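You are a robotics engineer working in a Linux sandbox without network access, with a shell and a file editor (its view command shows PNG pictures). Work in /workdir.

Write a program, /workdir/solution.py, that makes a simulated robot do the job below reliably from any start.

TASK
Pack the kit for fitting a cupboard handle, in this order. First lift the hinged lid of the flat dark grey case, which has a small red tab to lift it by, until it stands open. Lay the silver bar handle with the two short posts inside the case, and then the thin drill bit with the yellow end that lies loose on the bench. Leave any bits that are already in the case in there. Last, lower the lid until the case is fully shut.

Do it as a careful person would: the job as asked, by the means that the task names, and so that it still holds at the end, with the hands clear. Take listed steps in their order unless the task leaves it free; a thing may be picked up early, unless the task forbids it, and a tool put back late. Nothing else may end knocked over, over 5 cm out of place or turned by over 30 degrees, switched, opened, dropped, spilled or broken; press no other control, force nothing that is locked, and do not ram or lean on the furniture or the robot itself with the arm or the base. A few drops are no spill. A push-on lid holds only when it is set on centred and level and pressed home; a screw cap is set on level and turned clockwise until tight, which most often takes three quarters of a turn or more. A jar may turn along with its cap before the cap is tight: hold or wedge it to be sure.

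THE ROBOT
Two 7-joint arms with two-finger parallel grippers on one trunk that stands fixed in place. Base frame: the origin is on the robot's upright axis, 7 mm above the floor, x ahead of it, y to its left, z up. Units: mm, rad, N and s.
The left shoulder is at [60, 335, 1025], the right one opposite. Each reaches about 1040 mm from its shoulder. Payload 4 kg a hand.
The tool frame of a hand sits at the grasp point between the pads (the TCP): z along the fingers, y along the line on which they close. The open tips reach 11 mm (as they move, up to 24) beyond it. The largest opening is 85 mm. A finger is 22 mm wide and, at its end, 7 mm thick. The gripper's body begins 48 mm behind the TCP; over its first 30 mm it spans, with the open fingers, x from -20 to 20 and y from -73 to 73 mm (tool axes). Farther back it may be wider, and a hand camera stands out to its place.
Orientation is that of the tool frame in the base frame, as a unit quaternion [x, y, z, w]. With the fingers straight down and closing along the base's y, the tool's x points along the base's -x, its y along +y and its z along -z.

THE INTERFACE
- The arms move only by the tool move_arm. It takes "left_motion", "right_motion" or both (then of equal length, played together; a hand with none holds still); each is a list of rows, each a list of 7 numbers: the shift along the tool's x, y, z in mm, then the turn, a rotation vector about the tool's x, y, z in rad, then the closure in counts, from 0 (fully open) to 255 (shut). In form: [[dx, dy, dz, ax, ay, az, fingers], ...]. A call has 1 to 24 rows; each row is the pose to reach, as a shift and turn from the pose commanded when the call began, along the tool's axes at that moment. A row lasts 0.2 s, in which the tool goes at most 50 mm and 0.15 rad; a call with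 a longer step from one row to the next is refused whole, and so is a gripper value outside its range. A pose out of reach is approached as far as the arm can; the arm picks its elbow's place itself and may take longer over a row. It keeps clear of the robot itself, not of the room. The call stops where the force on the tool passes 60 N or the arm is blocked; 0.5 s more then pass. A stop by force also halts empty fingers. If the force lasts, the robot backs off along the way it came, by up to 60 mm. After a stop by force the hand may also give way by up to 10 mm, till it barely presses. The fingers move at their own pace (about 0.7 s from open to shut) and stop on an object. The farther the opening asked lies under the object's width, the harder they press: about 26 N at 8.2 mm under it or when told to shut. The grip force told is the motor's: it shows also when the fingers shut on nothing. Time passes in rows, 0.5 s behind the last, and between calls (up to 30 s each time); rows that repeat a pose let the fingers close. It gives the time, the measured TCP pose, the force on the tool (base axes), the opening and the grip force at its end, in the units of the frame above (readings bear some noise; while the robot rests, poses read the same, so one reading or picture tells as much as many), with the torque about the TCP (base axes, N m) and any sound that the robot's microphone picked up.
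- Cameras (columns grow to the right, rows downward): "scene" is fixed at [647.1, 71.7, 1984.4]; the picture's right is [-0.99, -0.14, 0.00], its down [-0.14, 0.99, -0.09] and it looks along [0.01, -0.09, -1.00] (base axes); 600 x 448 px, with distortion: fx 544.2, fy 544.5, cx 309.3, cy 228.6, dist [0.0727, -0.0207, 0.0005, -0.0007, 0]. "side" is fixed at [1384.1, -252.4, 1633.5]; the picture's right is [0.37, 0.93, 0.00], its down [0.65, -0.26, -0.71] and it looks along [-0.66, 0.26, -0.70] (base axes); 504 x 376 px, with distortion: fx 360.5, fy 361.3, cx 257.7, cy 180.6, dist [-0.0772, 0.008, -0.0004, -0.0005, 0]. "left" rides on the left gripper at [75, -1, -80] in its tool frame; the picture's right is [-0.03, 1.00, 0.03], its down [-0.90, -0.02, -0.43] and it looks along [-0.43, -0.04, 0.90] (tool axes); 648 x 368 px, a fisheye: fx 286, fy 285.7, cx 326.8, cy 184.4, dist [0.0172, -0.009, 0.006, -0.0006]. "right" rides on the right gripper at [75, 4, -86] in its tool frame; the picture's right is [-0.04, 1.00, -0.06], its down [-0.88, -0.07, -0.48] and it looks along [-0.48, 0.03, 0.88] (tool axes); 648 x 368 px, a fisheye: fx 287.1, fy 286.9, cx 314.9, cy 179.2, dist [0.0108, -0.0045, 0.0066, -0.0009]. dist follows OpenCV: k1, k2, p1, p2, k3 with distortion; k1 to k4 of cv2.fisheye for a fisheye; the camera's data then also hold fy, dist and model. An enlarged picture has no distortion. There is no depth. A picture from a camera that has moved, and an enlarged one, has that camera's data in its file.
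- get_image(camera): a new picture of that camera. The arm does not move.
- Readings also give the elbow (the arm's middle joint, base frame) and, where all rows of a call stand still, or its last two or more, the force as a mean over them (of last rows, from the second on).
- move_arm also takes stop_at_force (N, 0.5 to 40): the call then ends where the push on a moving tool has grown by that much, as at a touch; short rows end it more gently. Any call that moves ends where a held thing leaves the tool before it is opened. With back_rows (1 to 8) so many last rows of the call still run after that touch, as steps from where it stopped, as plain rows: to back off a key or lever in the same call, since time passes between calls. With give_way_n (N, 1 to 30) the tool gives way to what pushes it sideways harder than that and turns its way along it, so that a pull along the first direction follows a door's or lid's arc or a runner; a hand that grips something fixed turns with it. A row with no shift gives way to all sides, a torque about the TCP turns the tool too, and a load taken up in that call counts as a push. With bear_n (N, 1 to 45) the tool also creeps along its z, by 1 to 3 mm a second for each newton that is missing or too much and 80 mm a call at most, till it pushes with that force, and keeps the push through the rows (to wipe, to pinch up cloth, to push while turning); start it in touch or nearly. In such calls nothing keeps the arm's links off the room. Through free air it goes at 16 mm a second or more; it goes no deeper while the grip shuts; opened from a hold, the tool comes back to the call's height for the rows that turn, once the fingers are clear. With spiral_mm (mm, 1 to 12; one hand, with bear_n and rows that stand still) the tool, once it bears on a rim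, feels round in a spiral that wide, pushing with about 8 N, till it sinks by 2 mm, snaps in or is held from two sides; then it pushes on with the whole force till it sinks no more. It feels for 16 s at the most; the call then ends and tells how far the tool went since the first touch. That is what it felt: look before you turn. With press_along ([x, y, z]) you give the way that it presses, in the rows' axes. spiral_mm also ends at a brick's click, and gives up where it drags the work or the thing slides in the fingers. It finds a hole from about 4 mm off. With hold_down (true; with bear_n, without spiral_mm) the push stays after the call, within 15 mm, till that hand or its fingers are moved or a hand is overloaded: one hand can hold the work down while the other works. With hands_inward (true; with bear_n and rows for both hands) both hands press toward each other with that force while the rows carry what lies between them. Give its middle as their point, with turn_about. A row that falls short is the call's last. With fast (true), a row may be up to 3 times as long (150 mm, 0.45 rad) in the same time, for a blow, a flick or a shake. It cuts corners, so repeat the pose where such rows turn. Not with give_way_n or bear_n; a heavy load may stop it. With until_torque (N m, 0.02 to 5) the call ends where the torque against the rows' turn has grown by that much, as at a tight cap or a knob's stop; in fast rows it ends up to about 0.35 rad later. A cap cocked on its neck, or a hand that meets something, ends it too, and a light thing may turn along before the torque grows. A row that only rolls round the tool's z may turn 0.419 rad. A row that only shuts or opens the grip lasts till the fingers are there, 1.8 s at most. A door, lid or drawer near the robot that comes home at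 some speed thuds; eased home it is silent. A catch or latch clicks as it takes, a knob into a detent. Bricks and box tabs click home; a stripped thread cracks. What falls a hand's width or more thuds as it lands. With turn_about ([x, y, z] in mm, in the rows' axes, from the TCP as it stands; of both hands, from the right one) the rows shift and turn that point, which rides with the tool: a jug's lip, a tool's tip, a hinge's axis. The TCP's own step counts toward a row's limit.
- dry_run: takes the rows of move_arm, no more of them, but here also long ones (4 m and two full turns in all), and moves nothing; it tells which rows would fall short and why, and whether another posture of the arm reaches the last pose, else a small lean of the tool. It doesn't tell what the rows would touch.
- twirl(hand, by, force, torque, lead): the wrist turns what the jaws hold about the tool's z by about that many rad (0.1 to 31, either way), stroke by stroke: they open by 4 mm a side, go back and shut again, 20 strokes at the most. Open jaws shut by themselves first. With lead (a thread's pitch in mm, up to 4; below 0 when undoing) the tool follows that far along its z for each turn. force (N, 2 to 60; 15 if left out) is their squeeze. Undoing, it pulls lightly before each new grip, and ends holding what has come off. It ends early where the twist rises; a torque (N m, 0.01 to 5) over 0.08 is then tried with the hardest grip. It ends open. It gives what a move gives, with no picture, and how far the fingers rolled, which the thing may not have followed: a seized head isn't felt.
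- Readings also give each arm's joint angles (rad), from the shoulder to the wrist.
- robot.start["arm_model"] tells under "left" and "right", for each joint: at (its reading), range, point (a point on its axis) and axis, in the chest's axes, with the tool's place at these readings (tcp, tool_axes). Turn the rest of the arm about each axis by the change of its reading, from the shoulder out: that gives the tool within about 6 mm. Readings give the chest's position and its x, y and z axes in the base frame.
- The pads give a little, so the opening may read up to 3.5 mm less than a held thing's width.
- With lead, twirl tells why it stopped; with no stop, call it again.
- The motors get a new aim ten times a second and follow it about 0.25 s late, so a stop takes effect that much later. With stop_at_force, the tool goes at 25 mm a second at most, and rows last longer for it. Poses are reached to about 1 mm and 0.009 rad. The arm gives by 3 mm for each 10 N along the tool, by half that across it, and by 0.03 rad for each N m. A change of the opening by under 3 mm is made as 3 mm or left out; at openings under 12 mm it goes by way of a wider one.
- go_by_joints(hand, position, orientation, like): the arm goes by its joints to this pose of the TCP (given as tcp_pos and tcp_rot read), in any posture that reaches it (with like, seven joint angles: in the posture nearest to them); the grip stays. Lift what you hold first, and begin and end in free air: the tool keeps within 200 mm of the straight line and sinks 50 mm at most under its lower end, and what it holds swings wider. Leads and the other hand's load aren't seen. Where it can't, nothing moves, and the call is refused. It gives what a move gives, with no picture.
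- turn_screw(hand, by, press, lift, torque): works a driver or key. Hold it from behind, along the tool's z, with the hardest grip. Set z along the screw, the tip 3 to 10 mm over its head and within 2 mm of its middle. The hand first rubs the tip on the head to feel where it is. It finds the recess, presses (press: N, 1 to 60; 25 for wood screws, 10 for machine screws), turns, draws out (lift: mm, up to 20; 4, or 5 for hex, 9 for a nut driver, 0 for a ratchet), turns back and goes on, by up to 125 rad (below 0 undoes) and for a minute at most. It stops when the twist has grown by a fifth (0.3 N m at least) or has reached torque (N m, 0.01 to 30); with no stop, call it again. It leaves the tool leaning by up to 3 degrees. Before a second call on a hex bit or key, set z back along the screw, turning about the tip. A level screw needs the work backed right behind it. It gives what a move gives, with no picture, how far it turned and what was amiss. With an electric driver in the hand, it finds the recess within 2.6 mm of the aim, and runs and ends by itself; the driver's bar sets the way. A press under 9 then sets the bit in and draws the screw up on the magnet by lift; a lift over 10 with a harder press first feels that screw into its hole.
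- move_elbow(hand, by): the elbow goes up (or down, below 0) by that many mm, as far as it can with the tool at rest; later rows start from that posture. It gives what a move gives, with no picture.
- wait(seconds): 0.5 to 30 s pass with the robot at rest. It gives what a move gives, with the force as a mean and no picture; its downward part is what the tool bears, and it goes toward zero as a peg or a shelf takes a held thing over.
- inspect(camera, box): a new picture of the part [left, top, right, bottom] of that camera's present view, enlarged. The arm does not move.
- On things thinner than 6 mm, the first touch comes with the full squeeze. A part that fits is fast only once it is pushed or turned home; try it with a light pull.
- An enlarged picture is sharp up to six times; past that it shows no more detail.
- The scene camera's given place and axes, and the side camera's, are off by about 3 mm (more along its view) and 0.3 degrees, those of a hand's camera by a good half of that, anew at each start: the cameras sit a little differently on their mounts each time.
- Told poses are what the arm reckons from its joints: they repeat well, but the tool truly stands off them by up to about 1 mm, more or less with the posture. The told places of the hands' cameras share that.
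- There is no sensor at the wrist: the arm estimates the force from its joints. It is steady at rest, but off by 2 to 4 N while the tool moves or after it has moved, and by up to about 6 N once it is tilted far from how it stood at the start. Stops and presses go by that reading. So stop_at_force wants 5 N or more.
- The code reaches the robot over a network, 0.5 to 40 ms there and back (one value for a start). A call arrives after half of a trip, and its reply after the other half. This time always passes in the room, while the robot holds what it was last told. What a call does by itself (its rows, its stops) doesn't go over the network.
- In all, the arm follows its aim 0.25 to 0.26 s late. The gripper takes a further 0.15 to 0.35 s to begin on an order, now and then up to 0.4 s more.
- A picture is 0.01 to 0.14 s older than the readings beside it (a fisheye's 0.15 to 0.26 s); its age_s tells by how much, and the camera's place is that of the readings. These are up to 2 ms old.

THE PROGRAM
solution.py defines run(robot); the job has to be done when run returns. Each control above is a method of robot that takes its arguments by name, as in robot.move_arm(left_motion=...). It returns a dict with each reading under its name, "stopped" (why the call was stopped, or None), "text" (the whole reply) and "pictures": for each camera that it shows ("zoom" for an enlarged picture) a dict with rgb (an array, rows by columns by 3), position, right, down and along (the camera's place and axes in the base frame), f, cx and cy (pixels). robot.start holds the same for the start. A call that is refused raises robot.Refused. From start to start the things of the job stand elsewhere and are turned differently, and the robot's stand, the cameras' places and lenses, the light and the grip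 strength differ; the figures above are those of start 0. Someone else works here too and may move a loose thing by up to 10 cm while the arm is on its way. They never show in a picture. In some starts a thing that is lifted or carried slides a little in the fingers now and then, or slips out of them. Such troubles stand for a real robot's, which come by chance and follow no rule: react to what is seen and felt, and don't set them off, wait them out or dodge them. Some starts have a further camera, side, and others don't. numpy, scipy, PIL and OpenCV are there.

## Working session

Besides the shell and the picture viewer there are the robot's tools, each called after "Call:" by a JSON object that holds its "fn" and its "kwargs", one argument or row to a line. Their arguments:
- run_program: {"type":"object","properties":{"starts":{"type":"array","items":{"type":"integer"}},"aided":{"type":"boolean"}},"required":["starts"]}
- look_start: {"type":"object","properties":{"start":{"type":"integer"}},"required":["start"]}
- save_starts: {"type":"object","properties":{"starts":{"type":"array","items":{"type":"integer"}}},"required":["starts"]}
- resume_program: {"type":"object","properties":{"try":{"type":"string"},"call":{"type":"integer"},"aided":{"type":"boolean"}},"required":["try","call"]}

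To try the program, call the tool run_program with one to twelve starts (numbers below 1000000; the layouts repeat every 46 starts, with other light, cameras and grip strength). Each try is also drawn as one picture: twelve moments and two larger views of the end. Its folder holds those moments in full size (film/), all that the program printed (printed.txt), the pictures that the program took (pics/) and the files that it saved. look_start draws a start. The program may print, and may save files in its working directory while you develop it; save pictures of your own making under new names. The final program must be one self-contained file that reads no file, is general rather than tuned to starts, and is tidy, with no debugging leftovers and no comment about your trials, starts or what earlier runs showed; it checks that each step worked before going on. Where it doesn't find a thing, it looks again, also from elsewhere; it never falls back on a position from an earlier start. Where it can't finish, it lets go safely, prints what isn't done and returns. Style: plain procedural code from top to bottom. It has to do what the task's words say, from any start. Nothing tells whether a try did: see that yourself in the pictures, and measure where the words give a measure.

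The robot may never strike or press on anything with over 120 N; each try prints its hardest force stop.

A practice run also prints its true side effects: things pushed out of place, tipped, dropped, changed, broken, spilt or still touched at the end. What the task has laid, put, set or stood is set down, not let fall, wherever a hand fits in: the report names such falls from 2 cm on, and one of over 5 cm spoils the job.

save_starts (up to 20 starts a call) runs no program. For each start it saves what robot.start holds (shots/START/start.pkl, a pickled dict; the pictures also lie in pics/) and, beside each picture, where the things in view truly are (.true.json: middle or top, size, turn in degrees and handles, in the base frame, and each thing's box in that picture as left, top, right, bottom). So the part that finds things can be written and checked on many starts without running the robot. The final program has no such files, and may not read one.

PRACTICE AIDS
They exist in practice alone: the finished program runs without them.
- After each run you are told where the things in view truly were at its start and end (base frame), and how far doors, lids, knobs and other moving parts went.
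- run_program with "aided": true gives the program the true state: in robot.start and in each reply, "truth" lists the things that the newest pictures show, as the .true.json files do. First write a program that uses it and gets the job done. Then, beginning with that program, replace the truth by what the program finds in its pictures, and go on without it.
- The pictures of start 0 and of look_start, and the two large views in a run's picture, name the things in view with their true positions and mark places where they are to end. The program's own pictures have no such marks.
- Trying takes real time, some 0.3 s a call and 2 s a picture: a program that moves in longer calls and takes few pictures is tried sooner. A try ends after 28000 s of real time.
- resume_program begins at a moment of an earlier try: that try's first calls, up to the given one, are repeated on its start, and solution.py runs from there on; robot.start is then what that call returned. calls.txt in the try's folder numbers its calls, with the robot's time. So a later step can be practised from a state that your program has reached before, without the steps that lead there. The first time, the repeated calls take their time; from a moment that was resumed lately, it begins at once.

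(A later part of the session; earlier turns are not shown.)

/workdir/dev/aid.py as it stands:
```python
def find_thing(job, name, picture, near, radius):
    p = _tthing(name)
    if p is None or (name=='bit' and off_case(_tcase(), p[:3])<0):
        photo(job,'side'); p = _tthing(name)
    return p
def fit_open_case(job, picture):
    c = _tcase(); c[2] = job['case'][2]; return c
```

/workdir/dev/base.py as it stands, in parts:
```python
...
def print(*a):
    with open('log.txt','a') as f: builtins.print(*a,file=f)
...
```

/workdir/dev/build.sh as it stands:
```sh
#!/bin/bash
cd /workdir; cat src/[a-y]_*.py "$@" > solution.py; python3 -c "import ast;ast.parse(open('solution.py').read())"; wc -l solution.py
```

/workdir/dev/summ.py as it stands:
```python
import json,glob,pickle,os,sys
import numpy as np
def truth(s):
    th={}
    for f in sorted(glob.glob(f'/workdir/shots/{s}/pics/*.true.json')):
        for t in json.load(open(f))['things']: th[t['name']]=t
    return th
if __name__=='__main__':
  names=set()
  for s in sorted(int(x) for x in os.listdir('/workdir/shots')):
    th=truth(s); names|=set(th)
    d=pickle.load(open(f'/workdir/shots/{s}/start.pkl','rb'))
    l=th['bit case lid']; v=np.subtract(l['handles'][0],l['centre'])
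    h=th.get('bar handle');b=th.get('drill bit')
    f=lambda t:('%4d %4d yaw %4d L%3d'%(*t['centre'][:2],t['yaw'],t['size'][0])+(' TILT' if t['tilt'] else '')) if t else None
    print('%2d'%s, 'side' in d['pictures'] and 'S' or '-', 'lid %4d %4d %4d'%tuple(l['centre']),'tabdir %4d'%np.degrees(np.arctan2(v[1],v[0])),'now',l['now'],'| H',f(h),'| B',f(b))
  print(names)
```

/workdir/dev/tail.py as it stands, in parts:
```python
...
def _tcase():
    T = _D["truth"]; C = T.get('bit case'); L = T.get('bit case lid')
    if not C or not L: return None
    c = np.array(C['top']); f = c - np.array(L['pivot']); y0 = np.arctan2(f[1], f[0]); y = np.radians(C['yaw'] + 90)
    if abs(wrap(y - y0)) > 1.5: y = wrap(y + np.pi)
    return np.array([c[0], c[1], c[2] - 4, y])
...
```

```bash
cd /workdir && cat src/f_plan.py
```

```text
# ---------------------------------------------------------------- planning
# A grasp is a tool pose in the frame of the thing that it takes.

HINGE = np.array([-CASE_FRONT - 1, 0.0, CASE_TOP])
PINCH = np.array([CASE_FRONT + 12, 0.0, CASE_TOP - 4])
LID_OPEN = np.radians(100)
CLUTTER_HEIGHT = 45.0
STANDOFF = 70.0
CARRY_HEIGHT = 48.0


def lid_point(point, angle):
    return HINGE + apply(spin(1, -np.asarray(angle)), point - HINGE)


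def case_gap(balls, case, lid_angle):
    """How far these balls keep from the case and its lid."""
    own = to_own(case[..., None, :], balls[..., :3])
    base = box_distance(own, [-CASE_FRONT, -CASE_END, -50], [CASE_FRONT, CASE_END, CASE_RIM])
    own = lid_point(own, -np.asarray(lid_angle)[..., None])
    lid = box_distance(own, [-CASE_FRONT, -CASE_END, CASE_RIM], [CASE_FRONT, CASE_END, CASE_TOP])
    tab = box_distance(own, [0, -TAB_WIDTH / 2, CASE_RIM], [CASE_FRONT + TAB_LENGTH, TAB_WIDTH / 2, CASE_TOP])
    return (np.min([base, lid, tab], 0) - balls[..., 3]).min(-1)


def bench_gap(job, balls):
    """How far these balls keep from the bench and from what lies about on it."""
    height = balls[..., 2] - job["case"][2]
    tools = np.hypot(read_map(job["to clutter"], balls), np.maximum(height - CLUTTER_HEIGHT, 0))
    kit = np.hypot(read_map(job["to kit"], balls), np.maximum(height - 16, 0))
    return (np.min([height, tools, kit], 0) - balls[..., 3]).min(-1)


def tab_grasp(pitch, skew, flip):
    """Pinching the shut tab by its sides; a pitch below 0 leans the hand over the lid."""
    level = spin(1, np.pi + pitch)
    outward, inward = -level[..., 0], level[..., 2]
    depth = np.where(pitch < 0, inward @ [TAB_LENGTH, 0, CASE_RIM - CASE_TOP] + 3, 0)
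    root = [CASE_FRONT, 0, 0] + np.where(pitch < 0, CASE_TOP, CASE_RIM - 3)[..., None] * UP
    tips = root + (FINGER_HALF_WIDTH + 2) * outward + (depth + TAB_WIDTH / 2 * abs(np.sin(skew)))[..., None] * inward
    rotation = level @ spin(0, skew) @ spin(2, flip)
    grip_line = 10 + TAB_WIDTH / 2 * abs(np.sin(skew))[..., None]
    return tool_pose(rotation, tips - grip_line * inward - (tip_reach(TAB_WIDTH) - grip_line) * rotation[..., 2])


def swung(grasp, lid_angle, pitch_gain):
    """The grasp on the tab at another angle of the lid; the tab pivots between the pads."""
    turn = spin(1, pitch_gain * lid_angle / LID_OPEN)
    return tool_pose(turn @ grasp[..., :3, :3], lid_point(PINCH, lid_angle) + apply(turn, grasp[..., :3, 3] - PINCH))


def brace_grasp(bearing):
    """Shut fingertips against the front wall, under the tab."""
    rotation = spin(2, bearing) @ spin(1, np.radians(180 + 62))
    top_corner = apply(rotation, [FINGER_HALF_WIDTH, 0, tip_reach(0)])
    return tool_pose(rotation, [CASE_FRONT, 0, 26] - top_corner + 7 * abs(np.sin(bearing))[..., None] * [1, 0, 0])


def approach_ease(job, hand, tool):
    return np.minimum(ease(job, hand, tool), ease(job, hand, drawn_back(tool, STANDOFF)))


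def strain(room):
    """A cost that grows as the room to a limit shrinks, and is endless beyond it."""
    return np.where(room > 0, 4 * np.maximum(0.25 - room, 0), np.inf)


def lid_options(job, hand, cases):
    """For each pose of the case: the ways to pinch the tab and to brace the wall, and what each costs."""
    angles = np.radians(combinations([-5, -15, -25, -35, -45], [-15, 0, 15], [0, 180]))
    bearings = np.radians(np.arange(-30, 31, 10))
    pinches, braces = tab_grasp(*angles.T), brace_grasp(bearings)
    pinch_cost = strain(approach_ease(job, hand, tool_at(cases[:, None], pinches)))
    pinch_cost += abs(angles[:, 0] + 0.4) + 4 * abs(angles[:, 1])
    brace_cost = 2 * abs(bearings)
    for back in (0, 50):
        tool = tool_at(cases[:, None], shifted(braces, [back, 0, 0]))
        clear = bench_gap(job, hand_balls(tool, 0)) > 2
        brace_cost = brace_cost + strain(np.where(clear, ease(job, OTHER[hand], tool), -1)) / 2
    return pinches, pinch_cost, braces, brace_cost


def plan_lid(job, case):
    """Which hand lifts the tab and how, while the other holds the case down against its catch."""
    plans = []
    lid_angles = np.linspace(0, LID_OPEN, 8)
    gains = np.radians(np.arange(-30, 91, 15.0))
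    for hand in HANDS:
        pinches, pinch_cost, braces, brace_cost = lid_options(job, hand, case[None])
        if np.isinf(brace_cost).all():
            continue
        helper = arm_balls(OTHER[hand], posture_for(OTHER[hand], tool_at(case, braces)), 0)
        for i in np.flatnonzero(np.isfinite(pinch_cost[0])):
            apart = ball_gap(arm_balls(hand, posture_for(hand, tool_at(case, pinches[i])), TAB_WIDTH), helper)
            pair_cost = brace_cost[0] + strain((apart - 6) / 100)
            arcs = tool_at(case, swung(pinches[i], lid_angles, gains[:, None]))
            room = np.minimum(ease(job, hand, arcs).min(1), ease(job, hand, drawn_back(arcs[:, -1], 45)))
            clear = case_gap(hand_balls(arcs, TAB_WIDTH), case, lid_angles).min(1) > 3
            arc_cost = strain(np.where(clear, room, -1)) + 0.2 * abs(gains)
            plans.append({"cost": pinch_cost[0, i] + pair_cost.min() + arc_cost.min(), "hand": hand, "pinch": pinches[i],
                          "brace": braces[pair_cost.argmin()], "gain": gains[arc_cost.argmin()]})
    return cheapest(plans)


def cheapest(plans):
    return min((p for p in plans if p and np.isfinite(p["cost"])), key=lambda p: p["cost"], default=None)


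def pick_options(job, hand, pose):
    """The grasps with which this hand reaches a slim thing that lies along its own x, and what each costs."""
    pitch, skew, flip = np.radians(combinations(np.arange(-50, 51, 10), [-8, 0, 8], [0, 180])).T
    rotation = spin(0, skew) @ spin(1, np.pi + pitch) @ spin(2, flip)
    tips = np.column_stack([-7 * np.clip(2 * pitch, -1, 1), 0 * pitch,
                            FINGER_HALF_WIDTH * abs(np.sin(pitch)) + 14 * abs(np.sin(skew))])
    grasps = tool_pose(rotation, tips - tip_reach(0) * rotation[..., 2])
    tools = tool_at(pose, grasps)
    room = np.minimum(approach_ease(job, hand, tools), ease(job, hand, shifted(tools, CARRY_HEIGHT * UP)))
    cost = strain(room) + pitch**2 + 5 * abs(skew)
    return grasps[np.isfinite(cost)], cost[np.isfinite(cost)]


def packing_cost(job, cases):
    """For each pose of the case, how hard it is to bring the loose things into its front half."""
    total = np.zeros(len(cases))
    for pose in job["kit"].values():
        best = np.full(len(cases), np.inf)
        for hand in HANDS:
            grasps, cost = pick_options(job, hand, pose)
            if not len(grasps):
                continue
            free = case_gap(hand_balls(tool_at(pose, grasps), 45), cases[:, None], LID_OPEN) > 15
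            for yaw in (-np.pi / 2, np.pi / 2):
                inside = tool_at(np.array([35, 0, CASE_FLOOR, yaw]), grasps)
                fits = case_gap(hand_balls(inside, 20), np.zeros(4), LID_OPEN) > -8
                room = ease(job, hand, shifted(tool_at(cases[:, None], inside), CARRY_HEIGHT * UP)) - 0.05
                best = np.minimum(best, (cost + strain(np.where(free & fits, room, -1))).min(1))
        total += np.minimum(best, 8)
    return total


def standing_room(job, cases):
    """How far (mm) the case keeps from the things on the bench and from overhanging it."""
    spots = combinations(np.linspace(-CASE_FRONT, CASE_FRONT, 6), np.linspace(-CASE_END, CASE_END, 9), [0])
    spots = np.vstack([spots, combinations([CASE_FRONT + 25], [-35, 0, 35], [0])])
    room = np.min([job["to clutter"], job["to kit"], job["to edge"]], 0)
    return read_map(room, to_base(cases[..., None, :], spots)).min(-1)


def ways_between(start, goal, reach):
    """Ways of two straight legs, turning either way round, the shortest first; and their lengths."""
    detours = np.random.default_rng(0).uniform([-reach, -reach, 0, -0.5], [reach, reach, 0, 0.5], (50, 4))
    detours[0] = 0
    turn = wrap(goal[3] - start[3])
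    ways = []
    for whole in (turn, turn - np.copysign(2 * np.pi, turn)):
        end = np.r_[goal[:3], start[3] + whole]
        middles = (start + end) / 2 + detours * [1, 1, 1, whole]
        ways.append(np.concatenate([np.linspace(start, middles, 12, False), np.linspace(middles, end, 13)]))
    ways = np.concatenate(ways, 1).swapaxes(0, 1)
    lengths = np.linalg.norm(np.diff(ways, axis=1) * [1, 1, 1, 150], axis=-1).sum(1)
    return ways[np.argsort(lengths)], np.sort(lengths)


def plan_slide(job, way):
    """One grasp on the tab that holds while the shut case slides through these poses."""
    pitch, skew, flip = np.radians(combinations(np.arange(-40, 21, 10), [-15, -8, 0, 8, 15], [0, 180])).T
    grasps = tab_grasp(pitch, skew, flip)
    tools = tool_at(way[:, None], grasps)
    clear = case_gap(hand_balls(grasps, 70), np.zeros(4), 0.0) > 0
    plans = []
    for hand in HANDS:
        room = np.minimum(ease(job, hand, tools).min(0), approach_ease(job, hand, tools[[0, -1]]).min(0))
        cost = strain(np.where(clear, room, -1)) + 2 * (pitch + 0.15)**2 + 5 * abs(skew)
        plans.append({"cost": cost.min(), "hand": hand, "pinch": grasps[cost.argmin()], "way": way})
    return cheapest(plans)


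def plan_way(job, start, goal):
    """A way for the case that touches nothing, with a grasp that lasts along it."""
    ways, lengths = ways_between(start, goal, 120)
    wanted = np.minimum(standing_room(job, np.array([start, goal])), 24)[:, None]
    from_ends = np.linalg.norm((ways[:, None] - ways[:, [0, -1], None]) * [1, 1, 1, 150], axis=-1)
    short = np.minimum((wanted + 0.1 * from_ends).min(1), 24) - standing_room(job, ways)
    costs = lengths / 200 + 0.15 * np.maximum(short.max(1), 0) + np.where(short.max(1) > 10, np.inf, 0)
    for i in np.argsort(costs)[:4]:
        plan = np.isfinite(costs[i]) and plan_slide(job, ways[i])
        if plan:
            return {**plan, "cost": plan["cost"] + costs[i]}
    return None


def work_places(job):
    """Poses of the case on the free bench at which both hands can work on it, the best first."""
    here = job["case"]
    cases = here + combinations(np.arange(-480, 481, 24), np.arange(-600, 601, 24), [0], np.radians(np.arange(-180, 180, 12)))
    tabs = to_base(cases, PINCH)
    cases = cases[np.all([np.linalg.norm(tabs - SHOULDER[hand], axis=1) < 1000 for hand in HANDS], 0)]
    cases = cases[read_map(job["to edge"], cases) > CASE_FRONT]
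    cases = np.vstack([here, cases[standing_room(job, cases) > 22]])
    costs = []
    for hand in HANDS:
        _, pinch_cost, _, brace_cost = lid_options(job, hand, cases)
        costs.append(pinch_cost.min(1) + brace_cost.min(1))
    cost = np.min(costs, 0)
    cases, cost = cases[np.isfinite(cost)], cost[np.isfinite(cost)]
    packing = packing_cost(job, cases)
    travel = np.linalg.norm((cases - here) * [1, 1, 1, 150], axis=1)
    bound = cost + packing + travel / 200 + (travel > 0)
    return [(cases[i], packing[i], bound[i]) for i in np.argsort(bound)]


def plan_work_place(job):
    """Where to work on the case, and how to slide it there unless it can stay."""
    best = None
    for case, packing, bound in work_places(job)[:150]:
        if best and best["cost"] < bound + 0.3:
            break
        lid = plan_lid(job, case)
        move = lid and ({"cost": -1} if (case == job["case"]).all() else plan_way(job, job["case"], case))
        if move:
            best = cheapest([best, {**move, "cost": move["cost"] + 1 + lid["cost"] + packing}])
    return best


def plan_press(job, points):
    """Shut fingertips on each of these points in turn, leaning no more than the reach needs."""
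    lean, flip = np.radians(combinations(np.arange(0, 51, 5), [0, 90, -90])).T
    plans = []
    for hand in HANDS:
        toward = SHOULDER[hand] - points[0]
        rotation = spin(2, np.arctan2(toward[1], toward[0])) @ spin(1, np.pi + lean) @ spin(2, flip)
        corner = np.column_stack([-FINGER_HALF_WIDTH * np.cos(flip), 7 * np.sin(flip), 0 * flip]) * (lean > 0)[:, None]
        tools = tool_pose(rotation, points[:, None] - apply(rotation, corner + [0, 0, tip_reach(0)]))
        room = np.minimum(approach_ease(job, hand, tools), ease(job, hand, shifted(tools, 40 * UP))).min(0)
        clear = case_gap(hand_balls(tools, 0), job["case"], job["lid"]).min(0) > (10 if job["lid"] else 0)
        cost = strain(np.where(clear, room, -1)) + lean + abs(flip)
        plans.append({"cost": cost.min(), "hand": hand, "tools": tools[:, cost.argmin()]})
    return cheapest(plans)


def plan_view(job, point, distance, along, hands=HANDS):
    """A tool pose from which the hand's camera looks down on a point, its wide side along this yaw."""
    lean, roll = np.radians(combinations(np.arange(0, 61, 10), np.arange(-150, 151, 30))).T
    plans = []
    for hand in hands:
        toward = SHOULDER[hand] - point
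        rotation = spin(2, np.arctan2(toward[1], toward[0])) @ spin(1, np.pi + lean) @ spin(2, roll)
        tools = tool_pose(rotation, point - apply(rotation, [30, 0, distance]))
        sight = apply(rotation, unit(np.array([-45, 0, distance + 80])))
        clear = case_gap(hand_balls(tools, 85), job["case"], job["lid"]) > 25
        askew = abs(rotation[..., 1] @ [-np.sin(along), np.cos(along), 0])
        cost = strain(np.where(clear, ease(job, hand, tools), -1)) + 3 * np.arccos(-sight[:, 2]) + askew
        plans.append({"cost": cost.min() + (hand not in job["out"]), "hand": hand, "tool": tools[cost.argmin()]})
    return cheapest(plans)


def spots_in_case(job, name):
    """Places for a thing in the case's frame, the best for each yaw, and how much they rest on its contents."""
    body = THINGS[name]["body"]
    fingers = combinations([-12, 0, 12], np.outer([-1, 1], THINGS[name]["width"] / 2 + np.array([3, 9, 15])).ravel(), [0])
    inner = np.array([CASE_FRONT, CASE_END]) - CASE_WALL
    spots, costs = [], []
    for yaw in np.radians(np.arange(0, 360, 15)):
        poses = combinations(np.arange(-48, 49, 3), np.arange(-100, 101, 5), [CASE_FLOOR], [yaw])
        points = to_base(poses[:, None], np.vstack([body, fingers]))[..., :2]
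        to_wall = (inner - abs(points)).min((1, 2))
        under = ndimage.map_coordinates(job["contents"], np.moveaxis((points + inner) / 2, -1, 0), order=1)
        cost = (4 * under[:, :len(body)].mean(1) + 1.5 * under[:, :len(body)].max(1) + 2 * under[:, len(body):].mean(1)
                + strain((to_wall - 3.5) / 30) - 0.004 * poses[:, 0])
        for part in (poses[:, 1] < -30, abs(poses[:, 1]) <= 30, poses[:, 1] > 30):
            best = np.where(part & (poses[:, 0] > -5), cost, np.inf)
            if np.isfinite(best.min()):
                spots.append(poses[best.argmin()])
                costs.append(best.min())
    return np.array(spots), np.array(costs)


def plan_carry(job, name, hand, grasp, goal):
    """A low way over the bench and round the lid; None if there is none."""
    lifted = np.array([job["kit"][name], goal])
    lifted[:, 2] = job["case"][2] + CARRY_HEIGHT
    ways, lengths = ways_between(*lifted, 220)
    tools = tool_at(ways, grasp)
    load = to_base(ways[:, :, None], THINGS[name]["body"][::4] + 25 * UP)
    load = np.concatenate([load, np.full(load.shape[:-1] + (1,), 25.0)], -1)
    gap = case_gap(np.concatenate([hand_balls(tools, 20), load], -2), job["case"], job["lid"]).min(1)
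    over_bench = read_map(job["to edge"], ways)
    cost = (lengths / 300 + strain(np.where(gap > 0, ease(job, hand, tools).min(1) + 0.05, -1)) - np.minimum(gap, 12) / 12
            + np.maximum(110 - over_bench, 0).mean(1) / 10)
    return ways[cost.argmin()] if np.isfinite(cost.min()) else None


def plan_transfer(job, name):
    """Which hand takes a thing, how, and where it lays it in the case."""
    pose, case = job["kit"][name], job["case"]
    spots, spot_cost = spots_in_case(job, name)
    goals = np.column_stack([to_base(case, spots[:, :3]), case[3] + spots[:, 3]])
    options = []
    for hand in HANDS:
        for grasp, grasp_cost in zip(*pick_options(job, hand, pose)):
            tool = tool_at(pose, grasp)
            if case_gap(hand_balls(np.array([tool, drawn_back(tool, STANDOFF)]), 35), case, LID_OPEN).min() < -6:
                continue
            tools = tool_at(goals, grasp)
            gap = case_gap(hand_balls(tools, 20), case, LID_OPEN)
            room = np.minimum(approach_ease(job, hand, tools), ease(job, hand, shifted(tools, CARRY_HEIGHT * UP)))
            costs = grasp_cost + spot_cost + strain(room) + strain((gap + 8) / 60)
            options += [(c, hand, grasp, goal) for c, goal in zip(costs, goals) if np.isfinite(c)]
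    for cost, hand, grasp, goal in sorted(options, key=lambda option: option[0])[:12]:
        way = plan_carry(job, name, hand, grasp, goal)
        if way is not None:
            return {"cost": cost, "hand": hand, "grasp": grasp, "way": way}
    return None


def plan_draw(job, name):
    """Where fingertips can draw a far thing over free bench, so that a hand can then take it."""
    pose = job["case"] if name == "case" else job["kit"][name]
    length, heading = combinations(np.arange(40, 301, 20), np.radians(np.arange(0, 360, 15))).T
    goals = pose + np.column_stack([np.cos(heading), np.sin(heading), 0 * length, 0 * length]) * length[:, None]
    ways = np.linspace(pose, goals, 12, axis=1)
    if name == "case":
        room = standing_room(job, ways)
    else:
        points = to_base(ways[:, :, None], THINGS[name]["body"])
        room = np.min([read_map(job["to clutter"], points), read_map(job["to edge"], points),
                       read_map(kit_distance(job, but=name), points), off_case(job["case"], points) - 20], 0).min(-1)
    plans = []
    for i in np.flatnonzero((room.min(1) >= min(room[0, 0] - 5, 15)) & (room[:, -1] > 25)):
        if name == "case":
            later = plan_slide(job, goals[i:i + 1])
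            later = later["cost"] if later else np.inf
            spot = 30 * unit(goals[i, :3] - pose[:3]) + CASE_TOP * UP
        else:
            later = packing_cost({**job, "kit": {name: goals[i]}}, job["case"][None])[0]
            spot = 3 * unit((pose[:3] - goals[i, :3])) + THINGS[name]["width"] * UP
        press = later < 8 and plan_press(job, ways[i, :, :3] + spot)
        if press:
            plans.append({**press, "cost": press["cost"] + 2 * later + length[i] / 150, "goal": goals[i]})
    return cheapest(plans)
```

```bash
cd /workdir && cat src/h_job.py
```

```text
# ---------------------------------------------------------------- the job

def note_places(job):
    """Bring up to date what follows from the places of the things."""
    job["to kit"] = kit_distance(job)
    for hand, sign in zip(HANDS, (1, -1)):
        places = np.array([pose[:3] for pose in (job["case"], *job["kit"].values())]) - SHOULDER[hand]
        job["sector"][hand] = max(job["sector"][hand], *(sign * np.arctan2(places[:, 1], places[:, 0])))


def survey(job):
    pictures = list(job["reading"]["pictures"].values())
    case = search_case(job["reading"]["pictures"]["scene"], np.arange(700, 1001, 50))
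    job["case"] = fit_case(pictures, case, (10, 5, 2.5), True)
    for name in THINGS:
        job["kit"][name] = find_thing(job, name, pictures[0], job["case"], 600)
    top, bare = bare_bench(pictures, job["case"])
    for hand, sign in zip(HANDS, (1, -1)):
        places = np.array([reading(job, hand, "tcp_pos"), job["case"][:3], *[p[:3] for p in job["kit"].values()]]) - SHOULDER[hand]
        bearings = np.arctan2(places[:, 1], places[:, 0])
        job["rest"][hand] = np.clip(0, bearings.min(), bearings.max())
        job["sector"][hand] = (sign * bearings).max()
    note_places(job)
    job["to clutter"] = ndimage.distance_transform_edt(~top | bare | (job["to kit"] < 25)) * CELL
    job["to edge"] = ndimage.distance_transform_edt(ndimage.binary_dilation(top, iterations=5)) * CELL
    return True


def check_case(job, hand):
    """Measure the shut case with this hand's camera; False if it isn't about where it was taken to be."""
    picture, before = photo(job, hand), job["case"]
    case = fit_case([picture], before, (8, 4, 1.5), False)
    if case_match(picture, case) < 0.25:
        case = search_case(picture, before[2:3])
    if case is None:
        park(job, hand)
        case = search_case(photo(job, "scene"), before[2:3])
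    if case is None:
        return False
    job["case"] = np.r_[case[:3], before[3] + wrap(case[3] - before[3])]
    note_places(job)
    return np.linalg.norm((job["case"] - before) * [1, 1, 1, 150]) < 25


def feel_height(job):
    """Touch the lid, which tells the height of the bench."""
    for _ in range(3):
        plan = plan_press(job, to_base(job["case"], [[0, 0, CASE_TOP]]))
        if not plan:
            return False
        hand, tool = plan["hand"], plan["tools"][0]
        reach_out(job, hand, drawn_back(tool, STANDOFF), 0)
        over = touch_down(job, hand, tool, 20, 20)
        move(job, hand, [drawn_back(tool, STANDOFF)])
        if over is not None:
            job["case"][2] += over
            return True
        grip(job, hand, 85)
        check_case(job, hand)
    return False


def take_tab(job, hand, pinch):
    """Pinch the tab of the shut case by its sides."""
    reach_out(job, hand, drawn_back(tool_at(job["case"], pinch), STANDOFF), 85)
    if not check_case(job, hand):
        return False
    grip(job, hand, 68)
    tool, beside = tool_at(job["case"], np.array([pinch, shifted(pinch, [5, 0, 0])]))
    move(job, hand, [drawn_back(beside, 28)])
    if move(job, hand, [beside, tool], step=5, stop_at_force=10) and abs(grip(job, hand, 0) - TAB_WIDTH) < 7:
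        return True
    let_go(job, hand)
    return False


def let_go(job, hand, back=STANDOFF):
    grip(job, hand, min(reading(job, hand, "opening") + 18, 85))
    move(job, hand, [drawn_back(tool_now(job, hand), back)], step=15)


def slide_case(job, plan):
    """Slide the shut case over the bench by its tab."""
    hand, way = plan["hand"], plan["way"]
    if not take_tab(job, hand, plan["pinch"]):
        return False
    error = job["case"] - way[0]
    way = way + np.outer(np.linspace(1, 0, len(way)), np.r_[error[:3], wrap(error[3])])
    way[:, 2] = job["case"][2]
    job["trail"].append(("slide", way[0]))
    arrived = move(job, hand, tool_at(way, plan["pinch"]), step=12)
    held = tool_now(job, hand) @ np.linalg.inv(plan["pinch"])
    job["case"] = np.r_[held[:2, 3], way[0, 2], np.arctan2(held[1, 0], held[0, 0])]
    let_go(job, hand)
    return arrived


def draw_along(job, plan):
    """Set the shut fingertips on a thing and draw it over the bench."""
    hand, tools = plan["hand"], plan["tools"]
    reach_out(job, hand, drawn_back(tools[0], STANDOFF), 0)
    over = touch_down(job, hand, tools[0], 12, 9)
    if over is not None:
        down = (-UP @ tools[0, :3, :3]).tolist()
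        move(job, hand, [tool_now(job, hand), *shifted(tools[1:], over * UP)], step=8, bear_n=12, press_along=down)
    move(job, hand, [shifted(tool_now(job, hand), 45 * UP)], step=15)
    return over is not None


def bring_case_near(job):
    """Slide the case to where both hands can work on it, unless they can as it stands."""
    for _ in range(6):
        if job["trail"] and plan_lid(job, job["case"]):
            return True
        plan = plan_work_place(job)
        if plan and "way" not in plan:
            return True
        if plan:
            slide_case(job, plan)
            continue
        plan = plan_draw(job, "case")
        if not plan:
            return False
        if draw_along(job, plan):
            job["trail"].append(("draw", job["case"]))
            job["case"] = plan["goal"]
        grip(job, plan["hand"], 85)
        check_case(job, plan["hand"])
    return False


def release_catch(job, hand):
    """Lift the pinched tab while the other hand's fingertips hold the front wall down by friction."""
    helper = OTHER[hand]
    front = apply(spin(2, job["case"][3]), [1, 0, 0])
    rest = {h: (reading(job, h, "tcp_pos"), reading(job, h, "force")) for h in HANDS}
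    spent = {h: np.zeros(3) for h in HANDS}
    released = False
    for _ in range(40):
        moved = {h: reading(job, h, "tcp_pos") - rest[h][0] for h in HANDS}
        lift = (rest[hand][1] - reading(job, hand, "force"))[2]
        push = (reading(job, helper, "force") - rest[helper][1]) @ front
        log('lift %.1f push %.1f' % (lift, push), moved[hand], moved[helper], reading(job, helper, "force") - rest[helper][1])
        released = moved[hand][2] > 13 and lift < 6 and push > 10
        if released or moved[hand][2] > 26 or lift > 45:
            break
        pull = np.clip(0.5 * (np.clip(9 + lift, 18, 45) - push), -2, 5)
        shifts = {hand: 0.9 * pull * front + (2.5 if push > 12 else 0) * UP,
                  helper: np.clip(-0.8 * (moved[helper] + 5 * front), -6, 6) - 0.4 * pull * front}
        if not nudge(job, shifts):
            return False
        spent = {h: spent[h] + shifts[h] for h in HANDS}
    nudge(job, {hand: 18 * released * UP - spent[hand], helper: -spent[helper]}, 6)
    return released


def look_into_case(job):
    """Look down into the open case."""
    plan = plan_view(job, job["case"][:3], 170, job["case"][3] + np.pi / 2)
    reach_out(job, plan["hand"], plan["tool"], 85)
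    picture = photo(job, plan["hand"])
    job["case"] = fit_open_case(job, picture)
    job["contents"] = case_contents(picture, job["case"])
    return picture


def open_lid(job):
    for _ in range(4):
        if not bring_case_near(job):
            return False
        plan = plan_lid(job, job["case"])
        hand, helper = plan["hand"], OTHER[plan["hand"]]
        if not take_tab(job, hand, plan["pinch"]):
            continue
        case = job["case"]
        near, far = (tool_at(case, shifted(plan["brace"], [by, 0, 0])) for by in (5, 50))
        nudge(job, {hand: 5 * UP})
        reach_out(job, helper, shifted(far, 40 * UP), 0, alone=False)
        move(job, helper, [far], step=15)
        released = move(job, helper, [near], step=5, stop_at_force=12) and release_catch(job, hand)
        move(job, helper, [far, shifted(far, 40 * UP)], step=12)
        arc = tool_at(case, swung(plan["pinch"], np.radians(np.arange(8, 101, 4)), plan["gain"]))
        if released:
            grip(job, hand, TAB_WIDTH - 5)
            released = move(job, hand, arc[:4], step=15)
            photo(job, helper)
        park(job, helper)
        if released and move(job, hand, arc[4:], step=15):
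            job["lid"], job["lifting"] = LID_OPEN, plan
            let_go(job, hand, 45)
            look_into_case(job)
            return True
        let_go(job, hand)
    return False


def pack(job, name):
    width = THINGS[name]["width"]
    for _ in range(8):
        note_places(job)
        pose = job["kit"][name]
        plan = plan_transfer(job, name)
        if not plan:
            plan = plan_draw(job, name)
            if not plan:
                return False
            hand = plan["hand"]
            reach_out(job, hand, drawn_back(plan["tools"][0], STANDOFF), 85)
            job["kit"][name] = find_thing(job, name, photo(job, hand), pose, 130)
            plan = plan_draw(job, name)
            draw_along(job, plan)
            grip(job, hand, 85)
            job["kit"][name] = find_thing(job, name, photo(job, hand), pose, 130)
            continue
        hand, grasp = plan["hand"], plan["grasp"]
        reach_out(job, hand, drawn_back(tool_at(pose, grasp), STANDOFF), 85)
        job["kit"][name] = seen = find_thing(job, name, photo(job, hand), pose, 130)
        if np.linalg.norm(np.r_[(seen - pose)[:2], 100 * wrap(seen[3] - pose[3])]) > 20:
            continue
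        grip(job, hand, width + 24)
        tool = tool_at(seen, grasp)
        over = touch_down(job, hand, tool, 20, 6)
        log('touch', over, reading(job, hand, "force"))
        nudge(job, {hand: 3.5 * UP})
        log('backed', tool_now(job, hand)[2, 3] - tool[2, 3], reading(job, hand, "force"))
        held = abs(grip(job, hand, 0) - width) < 5
        way = tool_at(plan["way"], grasp)
        if held and move(job, hand, [shifted(tool, CARRY_HEIGHT * UP)], step=12) and move(job, hand, way[1:]):
            photo(job, hand)
            tool = shifted(way[-1], (CASE_FLOOR - CARRY_HEIGHT) * UP)
            over = touch_down(job, hand, tool, CARRY_HEIGHT - CASE_FLOOR, 5)
            log('laid', over, reading(job, hand, "force"))
            grip(job, hand, width + 8)
            move(job, hand, [drawn_back(tool_now(job, hand), STANDOFF)], step=12)
            look_into_case(job)
            del job["kit"][name]
            return True
        let_go(job, hand, 40)
        grip(job, hand, 85)
        job["kit"][name] = find_thing(job, name, photo(job, hand), pose, 130)
    return False


def shut_lid(job):
    plan = job["lifting"]
    hand = plan["hand"]
    arc = swung(plan["pinch"], np.radians(np.r_[100:3:-4, 2]), plan["gain"])
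    reach_out(job, hand, drawn_back(tool_at(job["case"], arc[0]), 45), 75)
    job["case"] = fit_open_case(job, photo(job, hand))
    arc = tool_at(job["case"], arc)
    move(job, hand, arc[:1], step=5, stop_at_force=10)
    grip(job, hand, TAB_WIDTH - 5)
    move(job, hand, arc[1:-3], step=15)
    move(job, hand, arc[-3:], step=5)
    job["lid"] = 0.0
    let_go(job, hand)
    plan = plan_press(job, to_base(job["case"], [[CASE_FRONT - 18, 0, CASE_TOP]]))
    hand, tool = plan["hand"], plan["tools"][0]
    reach_out(job, hand, drawn_back(tool, STANDOFF), 0)
    over = touch_down(job, hand, tool, 20, 5)
    for force in (20, 32, 45):
        move(job, hand, [tool_now(job, hand)] * 6, bear_n=force, press_along=(-UP @ tool[:3, :3]).tolist())
        log('pressed', over, tool_now(job, hand)[2, 3] - tool[2, 3])
        over = tool_now(job, hand)[2, 3] - tool[2, 3]
        if over < 1.5:
            break
    move(job, hand, [drawn_back(tool, STANDOFF + 20)], step=15)
    return over < 1.5


def put_case_back(job):
    note_places(job)
    for kind, goal in job["trail"][::-1]:
        if kind == "slide":
            slide_case(job, plan_way(job, job["case"], goal))
        else:
            check_case(job, next(iter(job["out"])))
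            spot = 30 * unit(goal[:3] - job["case"][:3]) + CASE_TOP * UP
            draw_along(job, plan_press(job, np.linspace(job["case"][:3], goal[:3], 12) + spot))
            job["case"] = goal
    return True


def run(robot):
    job = {"robot": robot, "reading": dict(robot.start), "opening": dict.fromkeys(HANDS, 85), "out": set(HANDS),
           "lid": 0.0, "kit": {}, "rest": {}, "sector": {}, "trail": []}
    steps = [("survey", survey), ("feel", feel_height), ("open", open_lid), ("handle", lambda j: pack(j, "handle")),
             ("bit", lambda j: pack(j, "bit")), ("shut", shut_lid), ("back", put_case_back)]
    for name, step in steps:
        log('=== STEP', name)
        if not step(job):
            print("not done:", name)
            break
    for hand in HANDS:
        park(job, hand)
```

```bash
cd /workdir && ls runs | tail -8; for d in runs/015*; do echo == $d; cut -c1-260 $d/log.txt | head -40; done; python3 dev/summ.py | cut -c1-200
```

```text
012_start136
013_start109
013_start136
014_start136
014_start85
015_start14
015_start2
015_start44
== runs/015_start14
=== STEP survey
survey [] -> True case [872.7 326.7 848.7 261.6] real 1
=== STEP feel
  1 go_b r n0 t9 [ 288.9 -255.  1166.1] F [-0.6  1.2 -1.5] w 85.2 0.1 q [ 0.3 -0.2  0.   1.6  0.   1.7 -0. ] {'dq': 0.05} 
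  2 go_b l n0 t18 [835.1 326.6 979.4] F [ 0.9 -1.4  0.2] w 85.2 0.0 q [-0.   0.8  0.   0.9 -0.   0.9  0. ] {'dq': 0.03} 
  3 move l n1 t20 [834.9 326.6 979.8] F [ 0.6 -1.1  0.6] w 0.0 20.8 q [-0.   0.8  0.   0.9 -0.   0.9  0. ]  
  4 move l n4 t21 [870.5 327.  938.3] F [ 0.6 -0.6 -0.3] w 0.0 20.8 q [-0.   1.   0.   0.8 -0.   0.9  0. ]  
  5 move l n14 t24 [870.9 326.8 919.4] F [-0.7 -1.1  1.3] w 0.0 16.2 q [-0.   1.   0.   0.8 -0.   0.8  0. ] {'stop_at_force': 7} ["stopped in row 11 (left hand): the force on the tool changed by as much as was asked; the commanded pose now lies on the row's li
  6 move l n3 t25 [834.7 326.7 979.7] F [-0.3  0.1  1.6] w 0.0 21.1 q [-0.   0.8  0.   0.9 -0.   0.9  0. ]  
feel_height [] -> True case [872.7 326.7 849.1 261.6] real 39
=== STEP open
plan_work_place [] None 5.4s
plan_draw ['case'] {'cost': 1.51, 'hand': 'left', 'tools': [0.42, -0.01, -0.91], 'goal': array([718.1, 285.3, 849.1, 261.6])} 0.5s
  7 go_b l n0 t32 [813.3 319.4 983.7] F [ 0.1 -0.7 -0.3] w 0.0 21.0 q [-0.   0.8  0.   0.9 -0.   1.   0. ] {'dq': 0.03} 
  8 move l n5 t34 [844.3 319.4 931.1] F [ 0.7 -0.5 -0.2] w 0.0 21.0 q [-0.   1.   0.   0.8 -0.   1.   0. ]  
  9 move l n7 t36 [843.5 318.9 919.8] F [-0.9 -0.3  0.7] w 0.0 16.2 q [-0.   1.   0.   0.8 -0.   0.9  0. ] {'stop_at_force': 7} ["stopped in row 7 (left hand): the force on the tool changed by as much as was asked; the commanded pose now lies on the row's line
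  10 move l n23 t41 [695.2 278.2 919.8] F [ 6.   1.2 11.9] w 0.0 15.9 q [-0.1  0.6  0.1  1.6  0.   0.5 -0.1] {'bear_n': 12} 
  11 move l n4 t42 [690.3 277.3 953.9] F [ 0.3 -0.4 -0.9] w 0.0 20.9 q [-0.1  0.6  0.1  1.5  0.   0.7 -0.1]  
draw_along [] -> True case [872.7 326.7 849.1 261.6] real 81
  12 move l n1 t44 [690.1 277.2 953.2] F [ 1.1 -0.6 -0.5] w 85.2 0.0 q [-0.1  0.6  0.1  1.5  0.   0.6 -0.1]  
== runs/015_start2
=== STEP survey
survey [] -> True case [768.3  92.8 846.5 291.1] real 1
=== STEP feel
  1 go_b r n0 t9 [ 298.8 -294.4 1166.3] F [ 0.4 -1.7 -2.3] w 85.2 0.1 q [ 0.1 -0.2  0.   1.6  0.   1.7 -0. ] {'dq': 0.04} 
  2 go_b l n0 t17 [755.5  97.3 983.9] F [ 0.9  0.1 -0.5] w 85.2 0.1 q [-0.3  0.9  0.   0.6 -0.   1.3  0. ] {'dq': 0.03} 
  3 move l n1 t19 [755.5  97.4 984.1] F [1.  1.  0.2] w 0.0 34.7 q [-0.3  0.9  0.   0.6 -0.   1.3  0. ]  
  4 move l n4 t20 [772.4  90.7 936.1] F [-0.4  0.7 -0.4] w 0.0 35.0 q [-0.3  1.   0.   0.6 -0.   1.3  0. ]  
  5 move l n14 t23 [772.   91.  916.1] F [-0.2  0.4  1.7] w 0.0 33.3 q [-0.3  1.   0.   0.7 -0.   1.2  0. ] {'stop_at_force': 7} ["stopped in row 10 (left hand): the force on the tool changed by as much as was asked; the commanded pose now lies on the row's li
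  6 move l n3 t24 [755.3  97.7 983.9] F [-0.3  1.4 -1.5] w 0.0 34.6 q [-0.3  0.9  0.   0.6 -0.   1.3  0. ]  
feel_height [] -> True case [768.3  92.8 846.1 291.1] real 35
=== STEP open
plan_work_place [] {'cost': 3.96, 'hand': 'left', 'pinch': [0.5, 0.0, -0.87], 'way': array([600.3, 116.8, 846.1, 291.1])} 6.0s
  7 go_b l n0 t37 [787.7  41.1 958.3] F [ 2.   1.  -0.9] w 0.0 34.9 q [-0.2  1.1  0.   0.5 -0.5  1.3 -2.1] {'dq': 0.02} 
  8 move l n1 t38 [788.1  40.5 958.1] F [ 3.   1.4 -1.1] w 85.2 0.1 q [-0.2  1.1  0.   0.5 -0.5  1.3 -2.1]  
== runs/015_start44
=== STEP survey
survey [] -> True case [591.2 285.9 845.9 278.5] real 1
=== STEP feel
  1 go_b r n0 t9 [ 281.6 -235.7 1166.4] F [ 0.3  0.5 -0.7] w 85.1 0.0 q [ 0.4 -0.2  0.   1.6 -0.   1.7 -0. ] {'dq': 0.01} 
  2 go_b l n0 t17 [591.3 286.1 983.9] F [ 0.2 -0.1  0.7] w 85.1 0.0 q [-0.1  0.6  0.   1.3 -0.   1.3  0. ] {'dq': 0.02} 
  3 move l n1 t19 [591.4 286.4 984. ] F [ 0.2 -0.2  0.7] w 0.0 28.0 q [-0.1  0.6  0.   1.3 -0.   1.3  0. ]  
  4 move l n4 t20 [591.  285.5 933.4] F [-0.2  0.   0.5] w 0.0 28.5 q [-0.1  0.6  0.   1.4 -0.   1.2  0. ]  
  5 move l n14 t22 [591.1 285.7 918.9] F [ 0.  -0.4  2. ] w 0.0 24.7 q [-0.1  0.6  0.   1.4 -0.   1.1  0. ] {'stop_at_force': 7} ["stopped in row 8 (left hand): the force on the tool changed by as much as was asked; the commanded pose now lies on the row's lin
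  6 move l n3 t23 [591.3 285.5 984.4] F [-0.9 -0.4  0.1] w 0.0 28.2 q [-0.1  0.6  0.   1.3 -0.   1.3  0. ]  
feel_height [] -> True case [591.2 285.9 850.9 278.5] real 36
=== STEP open
plan_work_place [] {'cost': 1.49} 1.9s
  7 go_b l n0 t30 [600.3 225.3 965.8] F [0.3 0.5 0. ] w 0.0 28.0 q [ 0.   0.6  0.   1.4 -0.5  1.2 -1.5] {'dq': 0.02} 
  8 move l n1 t32 [600.4 225.3 965.8] F [ 0.4  0.5 -0.1] w 85.1 0.0 q [ 0.   0.6  0.   1.4 -0.5  1.2 -1.5]  
 0 S lid  854  122  883 tabdir -140 now -0.0 | H  973 -231 yaw   44 L163 | B  762 -238 yaw   76 L120
 1 S lid  698   96  885 tabdir    0 now -0.0 | H  558 -177 yaw  -12 L163 | B  512 -236 yaw -179 L120
 2 S lid  770   91  886 tabdir  -68 now -0.0 | H  867 -223 yaw -168 L168 | B  596 -131 yaw -156 L120
 3 S lid  673  110  895 tabdir  141 now -0.0 | H  803 -175 yaw  -81 L183 | B  576 -168 yaw -165 L120
 4 S lid  747  216  882 tabdir  -87 now -0.0 | H  744  -12 yaw  174 L165 | B  569  -30 yaw   78 L120
 5 S lid  806   60  881 tabdir -178 now -0.0 | H  767 -214 yaw -137 L170 | B  562 -188 yaw -121 L120
 6 S lid  647   54  884 tabdir  -21 now -0.0 | H  761 -267 yaw  142 L183 | B  586 -144 yaw   23 L120
 7 S lid  577  354  891 tabdir  115 now -0.0 | H  709 -214 yaw    4 L168 | B  515   71 yaw  118 L120
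 8 S lid  658  216  885 tabdir   43 now -0.0 | H  666   13 yaw    4 L165 | B  559  -80 yaw  177 L120
 9 S lid  589  168  897 tabdir   24 now -0.0 | H  847 -148 yaw  -99 L168 | B  555  -81 yaw  -16 L120
10 S lid  716  255  887 tabdir  163 now -0.0 | H  697  -77 yaw -141 L160 | B  561  -93 yaw -143 L120
11 S lid  900  217  890 tabdir -177 now -0.0 | H  877  -73 yaw  -46 L158 | B  722 -110 yaw  -99 L120
12 S lid  857  186  900 tabdir  -20 now -0.0 | H  848 -168 yaw -106 L161 | B  585  -50 yaw   -5 L120
13 S lid  856   -9  892 tabdir  171 now -0.0 | H  653 -238 yaw  163 L184 | B  559  -64 yaw  -72 L120
14 S lid  875  324  890 tabdir  -98 now -0.0 | H  910  -60 yaw  146 L160 | B  656   90 yaw -165 L120
15 S lid  718  166  880 tabdir -110 now -0.0 | H  763 -154 yaw  168 L163 | B  562 -180 yaw  137 L120
16 S lid  770  127  895 tabdir -113 now -0.0 | H  499 -175 yaw  -42 L173 | B  505  -33 yaw  -12 L120
17 S lid  619   82  881 tabdir -104 now -0.0 | H  700 -238 yaw   36 L165 | B  526 -178 yaw   82 L120
18 S lid  734  269  896 tabdir  -66 now -0.0 | H  817  -82 yaw  -26 L162 | B  667  -46 yaw  -82 L120
19 S lid  780  218  891 tabdir -169 now -0.0 | H  743 -132 yaw   44 L182 | B  516  -88 yaw  -95 L120
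20 S lid  600  361  891 tabdir   10 now -0.0 | H  625 -137 yaw   17 L180 | B  540   64 yaw   89 L120
21 S lid  657  136  885 tabdir    9 now -0.0 | H  713 -125 yaw -144 L183 | B  501 -113 yaw -124 L120
22 S lid  779  170  894 tabdir -174 now -0.0 | H  791 -134 yaw  -15 L180 | B  611 -174 yaw  106 L120
23 S lid  756  226  886 tabdir  157 now -0.0 | H  668  -83 yaw  152 L172 | B  524  -95 yaw -136 L120
24 S lid  663 -699  890 tabdir  159 now -0.0 | H  505 -930 yaw  -36 L164 | B  350 -758 yaw  178 L120
25 S lid  543  354  883 tabdir -178 now -0.0 | H  844  -75 yaw -109 L165 | B  494  167 yaw -179 L120
26 S lid  551  269  889 tabdir   89 now -0.0 | H  840 -131 yaw  -66 L175 | B  492 -135 yaw  124 L120
27 S lid  870  118  889 tabdir   14 now -0.0 | H  692 -107 yaw   89 L184 | B  541 -115 yaw   85 L120
28 S lid  771  306  895 tabdir   77 now -0.0 | H  876 -103 yaw  -46 L163 | B  698  -17 yaw   81 L120
29 S lid  664  275  893 tabdir -158 now -0.0 | H  797   23 yaw  -16 L169 | B  593  -16 yaw  135 L120
30 S lid  755  169  886 tabdir  156 now -0.0 | H  651 -319 yaw -105 L183 | B  456   53 yaw  -29 L120
31 S lid  847  133  883 tabdir   14 now -0.0 | H  715 -161 yaw -166 L177 | B  518 -152 yaw  173 L120
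32 S lid  735   94  899 tabdir -100 now -0.0 | H  715 -172 yaw   88 L177 | B  544  -98 yaw  138 L120
33 S lid  778  185  887 tabdir -165 now -0.0 | H  857 -104 yaw    5 L157 | B  573 -152 yaw  145 L120
34 S lid  815  216  884 tabdir   42 now -0.0 | H  823  -89 yaw -153 L175 | B  675  -72 yaw   87 L120
35 S lid  847  276  889 tabdir -169 now -0.0 | H  643 -105 yaw  -91 L174 | B  474  -54 yaw  -78 L120
36 S lid  630  143  885 tabdir   77 now -0.0 | H  716 -129 yaw   78 L175 | B  526 -137 yaw -150 L120
37 S lid  597  -21  888 tabdir  117 now -0.0 | H  659 -303 yaw  -40 L177 | B  530 -282 yaw   76 L120
38 S lid  775  171  891 tabdir   66 now -0.0 | H  746 -135 yaw -104 L166 | B  746    7 yaw  -36 L120
39 S lid  540  408  890 tabdir -106 now -0.0 | H  770   84 yaw  -87 L158 | B  565 -158 yaw    4 L120
40 S lid  510  839  891 tabdir   69 now -0.0 | H  595  487 yaw  -85 L182 | B  329  425 yaw  -57 L120
41 S lid  733   97  890 tabdir    0 now -0.0 | H  746 -188 yaw  -59 L182 | B  603 -169 yaw -129 L120
42 S lid  822    1  889 tabdir  -39 now -0.0 | H  767 -221 yaw    7 L183 | B  609 -227 yaw  100 L120
43 S lid  901  109  883 tabdir  -50 now -0.0 | H  791 -224 yaw  109 L173 | B  688  -45 yaw  172 L120
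44 S lid  592  284  891 tabdir  -81 now -0.0 | H  781  -37 yaw  178 L175 | B  599  -98 yaw   -8 L120
45 S lid  602  388  894 tabdir -154 now -0.0 | H  739 -125 yaw  111 L177 | B  571   -8 yaw  109 L120
46 S lid  854  122  883 tabdir -140 now -0.0 | H  972 -232 yaw   44 L163 | B  762 -238 yaw   76 L120
47 S lid  698   96  885 tabdir    0 now -0.0 | H  558 -177 yaw  -12 L163 | B  512 -236 yaw -179 L120
48 S lid  770   91  886 tabdir  -68 now -0.0 | H  867 -223 yaw -168 L168 | B  596 -131 yaw -156 L120
49 S lid  673  110  895 tabdir  141 now -0.0 | H  803 -175 yaw  -81 L183 | B  576 -168 yaw -165 L120
50 S lid  746  216  882 tabdir  -86 now -0.0 | H  744  -11 yaw  174 L165 | B  569  -30 yaw   78 L120
51 S lid  806   60  881 tabdir -178 now -0.0 | H  767 -214 yaw -137 L170 | B  562 -188 yaw -121 L120
52 S lid  647   54  884 tabdir  -21 now -0.0 | H  761 -267 yaw  142 L183 | B  586 -144 yaw   23 L120
53 S lid  577  354  891 tabdir  115 now -0.0 | H  709 -214 yaw    4 L168 | B  515   71 yaw  118 L120
54 S lid  658  216  885 tabdir   43 now -0.0 | H  666   13 yaw    4 L165 | B  559  -80 yaw  177 L120
55 S lid  589  168  897 tabdir   24 now -0.0 | H  847 -148 yaw  -99 L168 | B  555  -81 yaw  -16 L120
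56 S lid  716  255  887 tabdir  163 now -0.0 | H  697  -77 yaw -141 L160 | B  561  -93 yaw -143 L120
57 S lid  900  217  890 tabdir -177 now -0.0 | H  877  -73 yaw  -46 L158 | B  722 -110 yaw  -99 L120
58 S lid  857  186  900 tabdir  -20 now -0.0 | H  848 -168 yaw -106 L161 | B  585  -50 yaw   -5 L120
59 S lid  856   -9  892 tabdir  171 now -0.0 | H  653 -238 yaw  163 L184 | B  559  -64 yaw  -72 L120
{'bit case lid', 'drill bit', 'screw box', 'bar handle', 'sealant cartridge', 'spray can', 'bit case'}
```

```bash
cd /workdir && python3 - <<'E'
import re
s=open('dev/tail.py').read()
s=s.replace("""    c = np.array(C['top']); f""","""    c = np.array(C['top']) if 'top' in C else np.array(C['centre']) - [0, 0, 14]; f""")
open('dev/tail.py','w').write(s)
E
python3 - <<'E'
import pickle,glob
for f in glob.glob('/workdir/runs/015_start44/view*.pkl'):
    d=pickle.load(open(f,'rb'))
    for t in d['truth']: print(t)
E
dev/build.sh dev/tail.py dev/aid.py
```

```text
{'name': 'bit case lid', 'centre': [592.0, 284.0, 891.0], 'handles': [[605.0, 195.0, 891.0]], 'moves': 'turns', 'axis': [-0.99, -0.15, 0.0], 'pivot': [580.0, 366.0, 895.0], 'now': -0.0, 'shut_open': [0.0, 100.0]}
{'name': 'bar handle', 'centre': [781.0, -37.0, 857.0], 'size': [175.0, 39.0, 12.0], 'yaw': 178.0, 'tilt': 0, 'foot_top_z': [851.0, 863.0]}
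{'name': 'bit case', 'top': [592.0, 286.0, 855.0], 'size': [244.0, 144.0], 'yaw': 8.0}
{'name': 'drill bit', 'centre': [599.0, -98.0, 859.0], 'size': [120.0, 16.0, 16.0], 'yaw': -8.0, 'tilt': 0, 'foot_top_z': [851.0, 867.0]}
{'name': 'bit case', 'centre': [592.0, 286.0, 869.0], 'size': [260.0, 160.0, 36.0], 'yaw': 8.0, 'tilt': 0, 'foot_top_z': [851.0, 887.0]}
1160 solution.py
```

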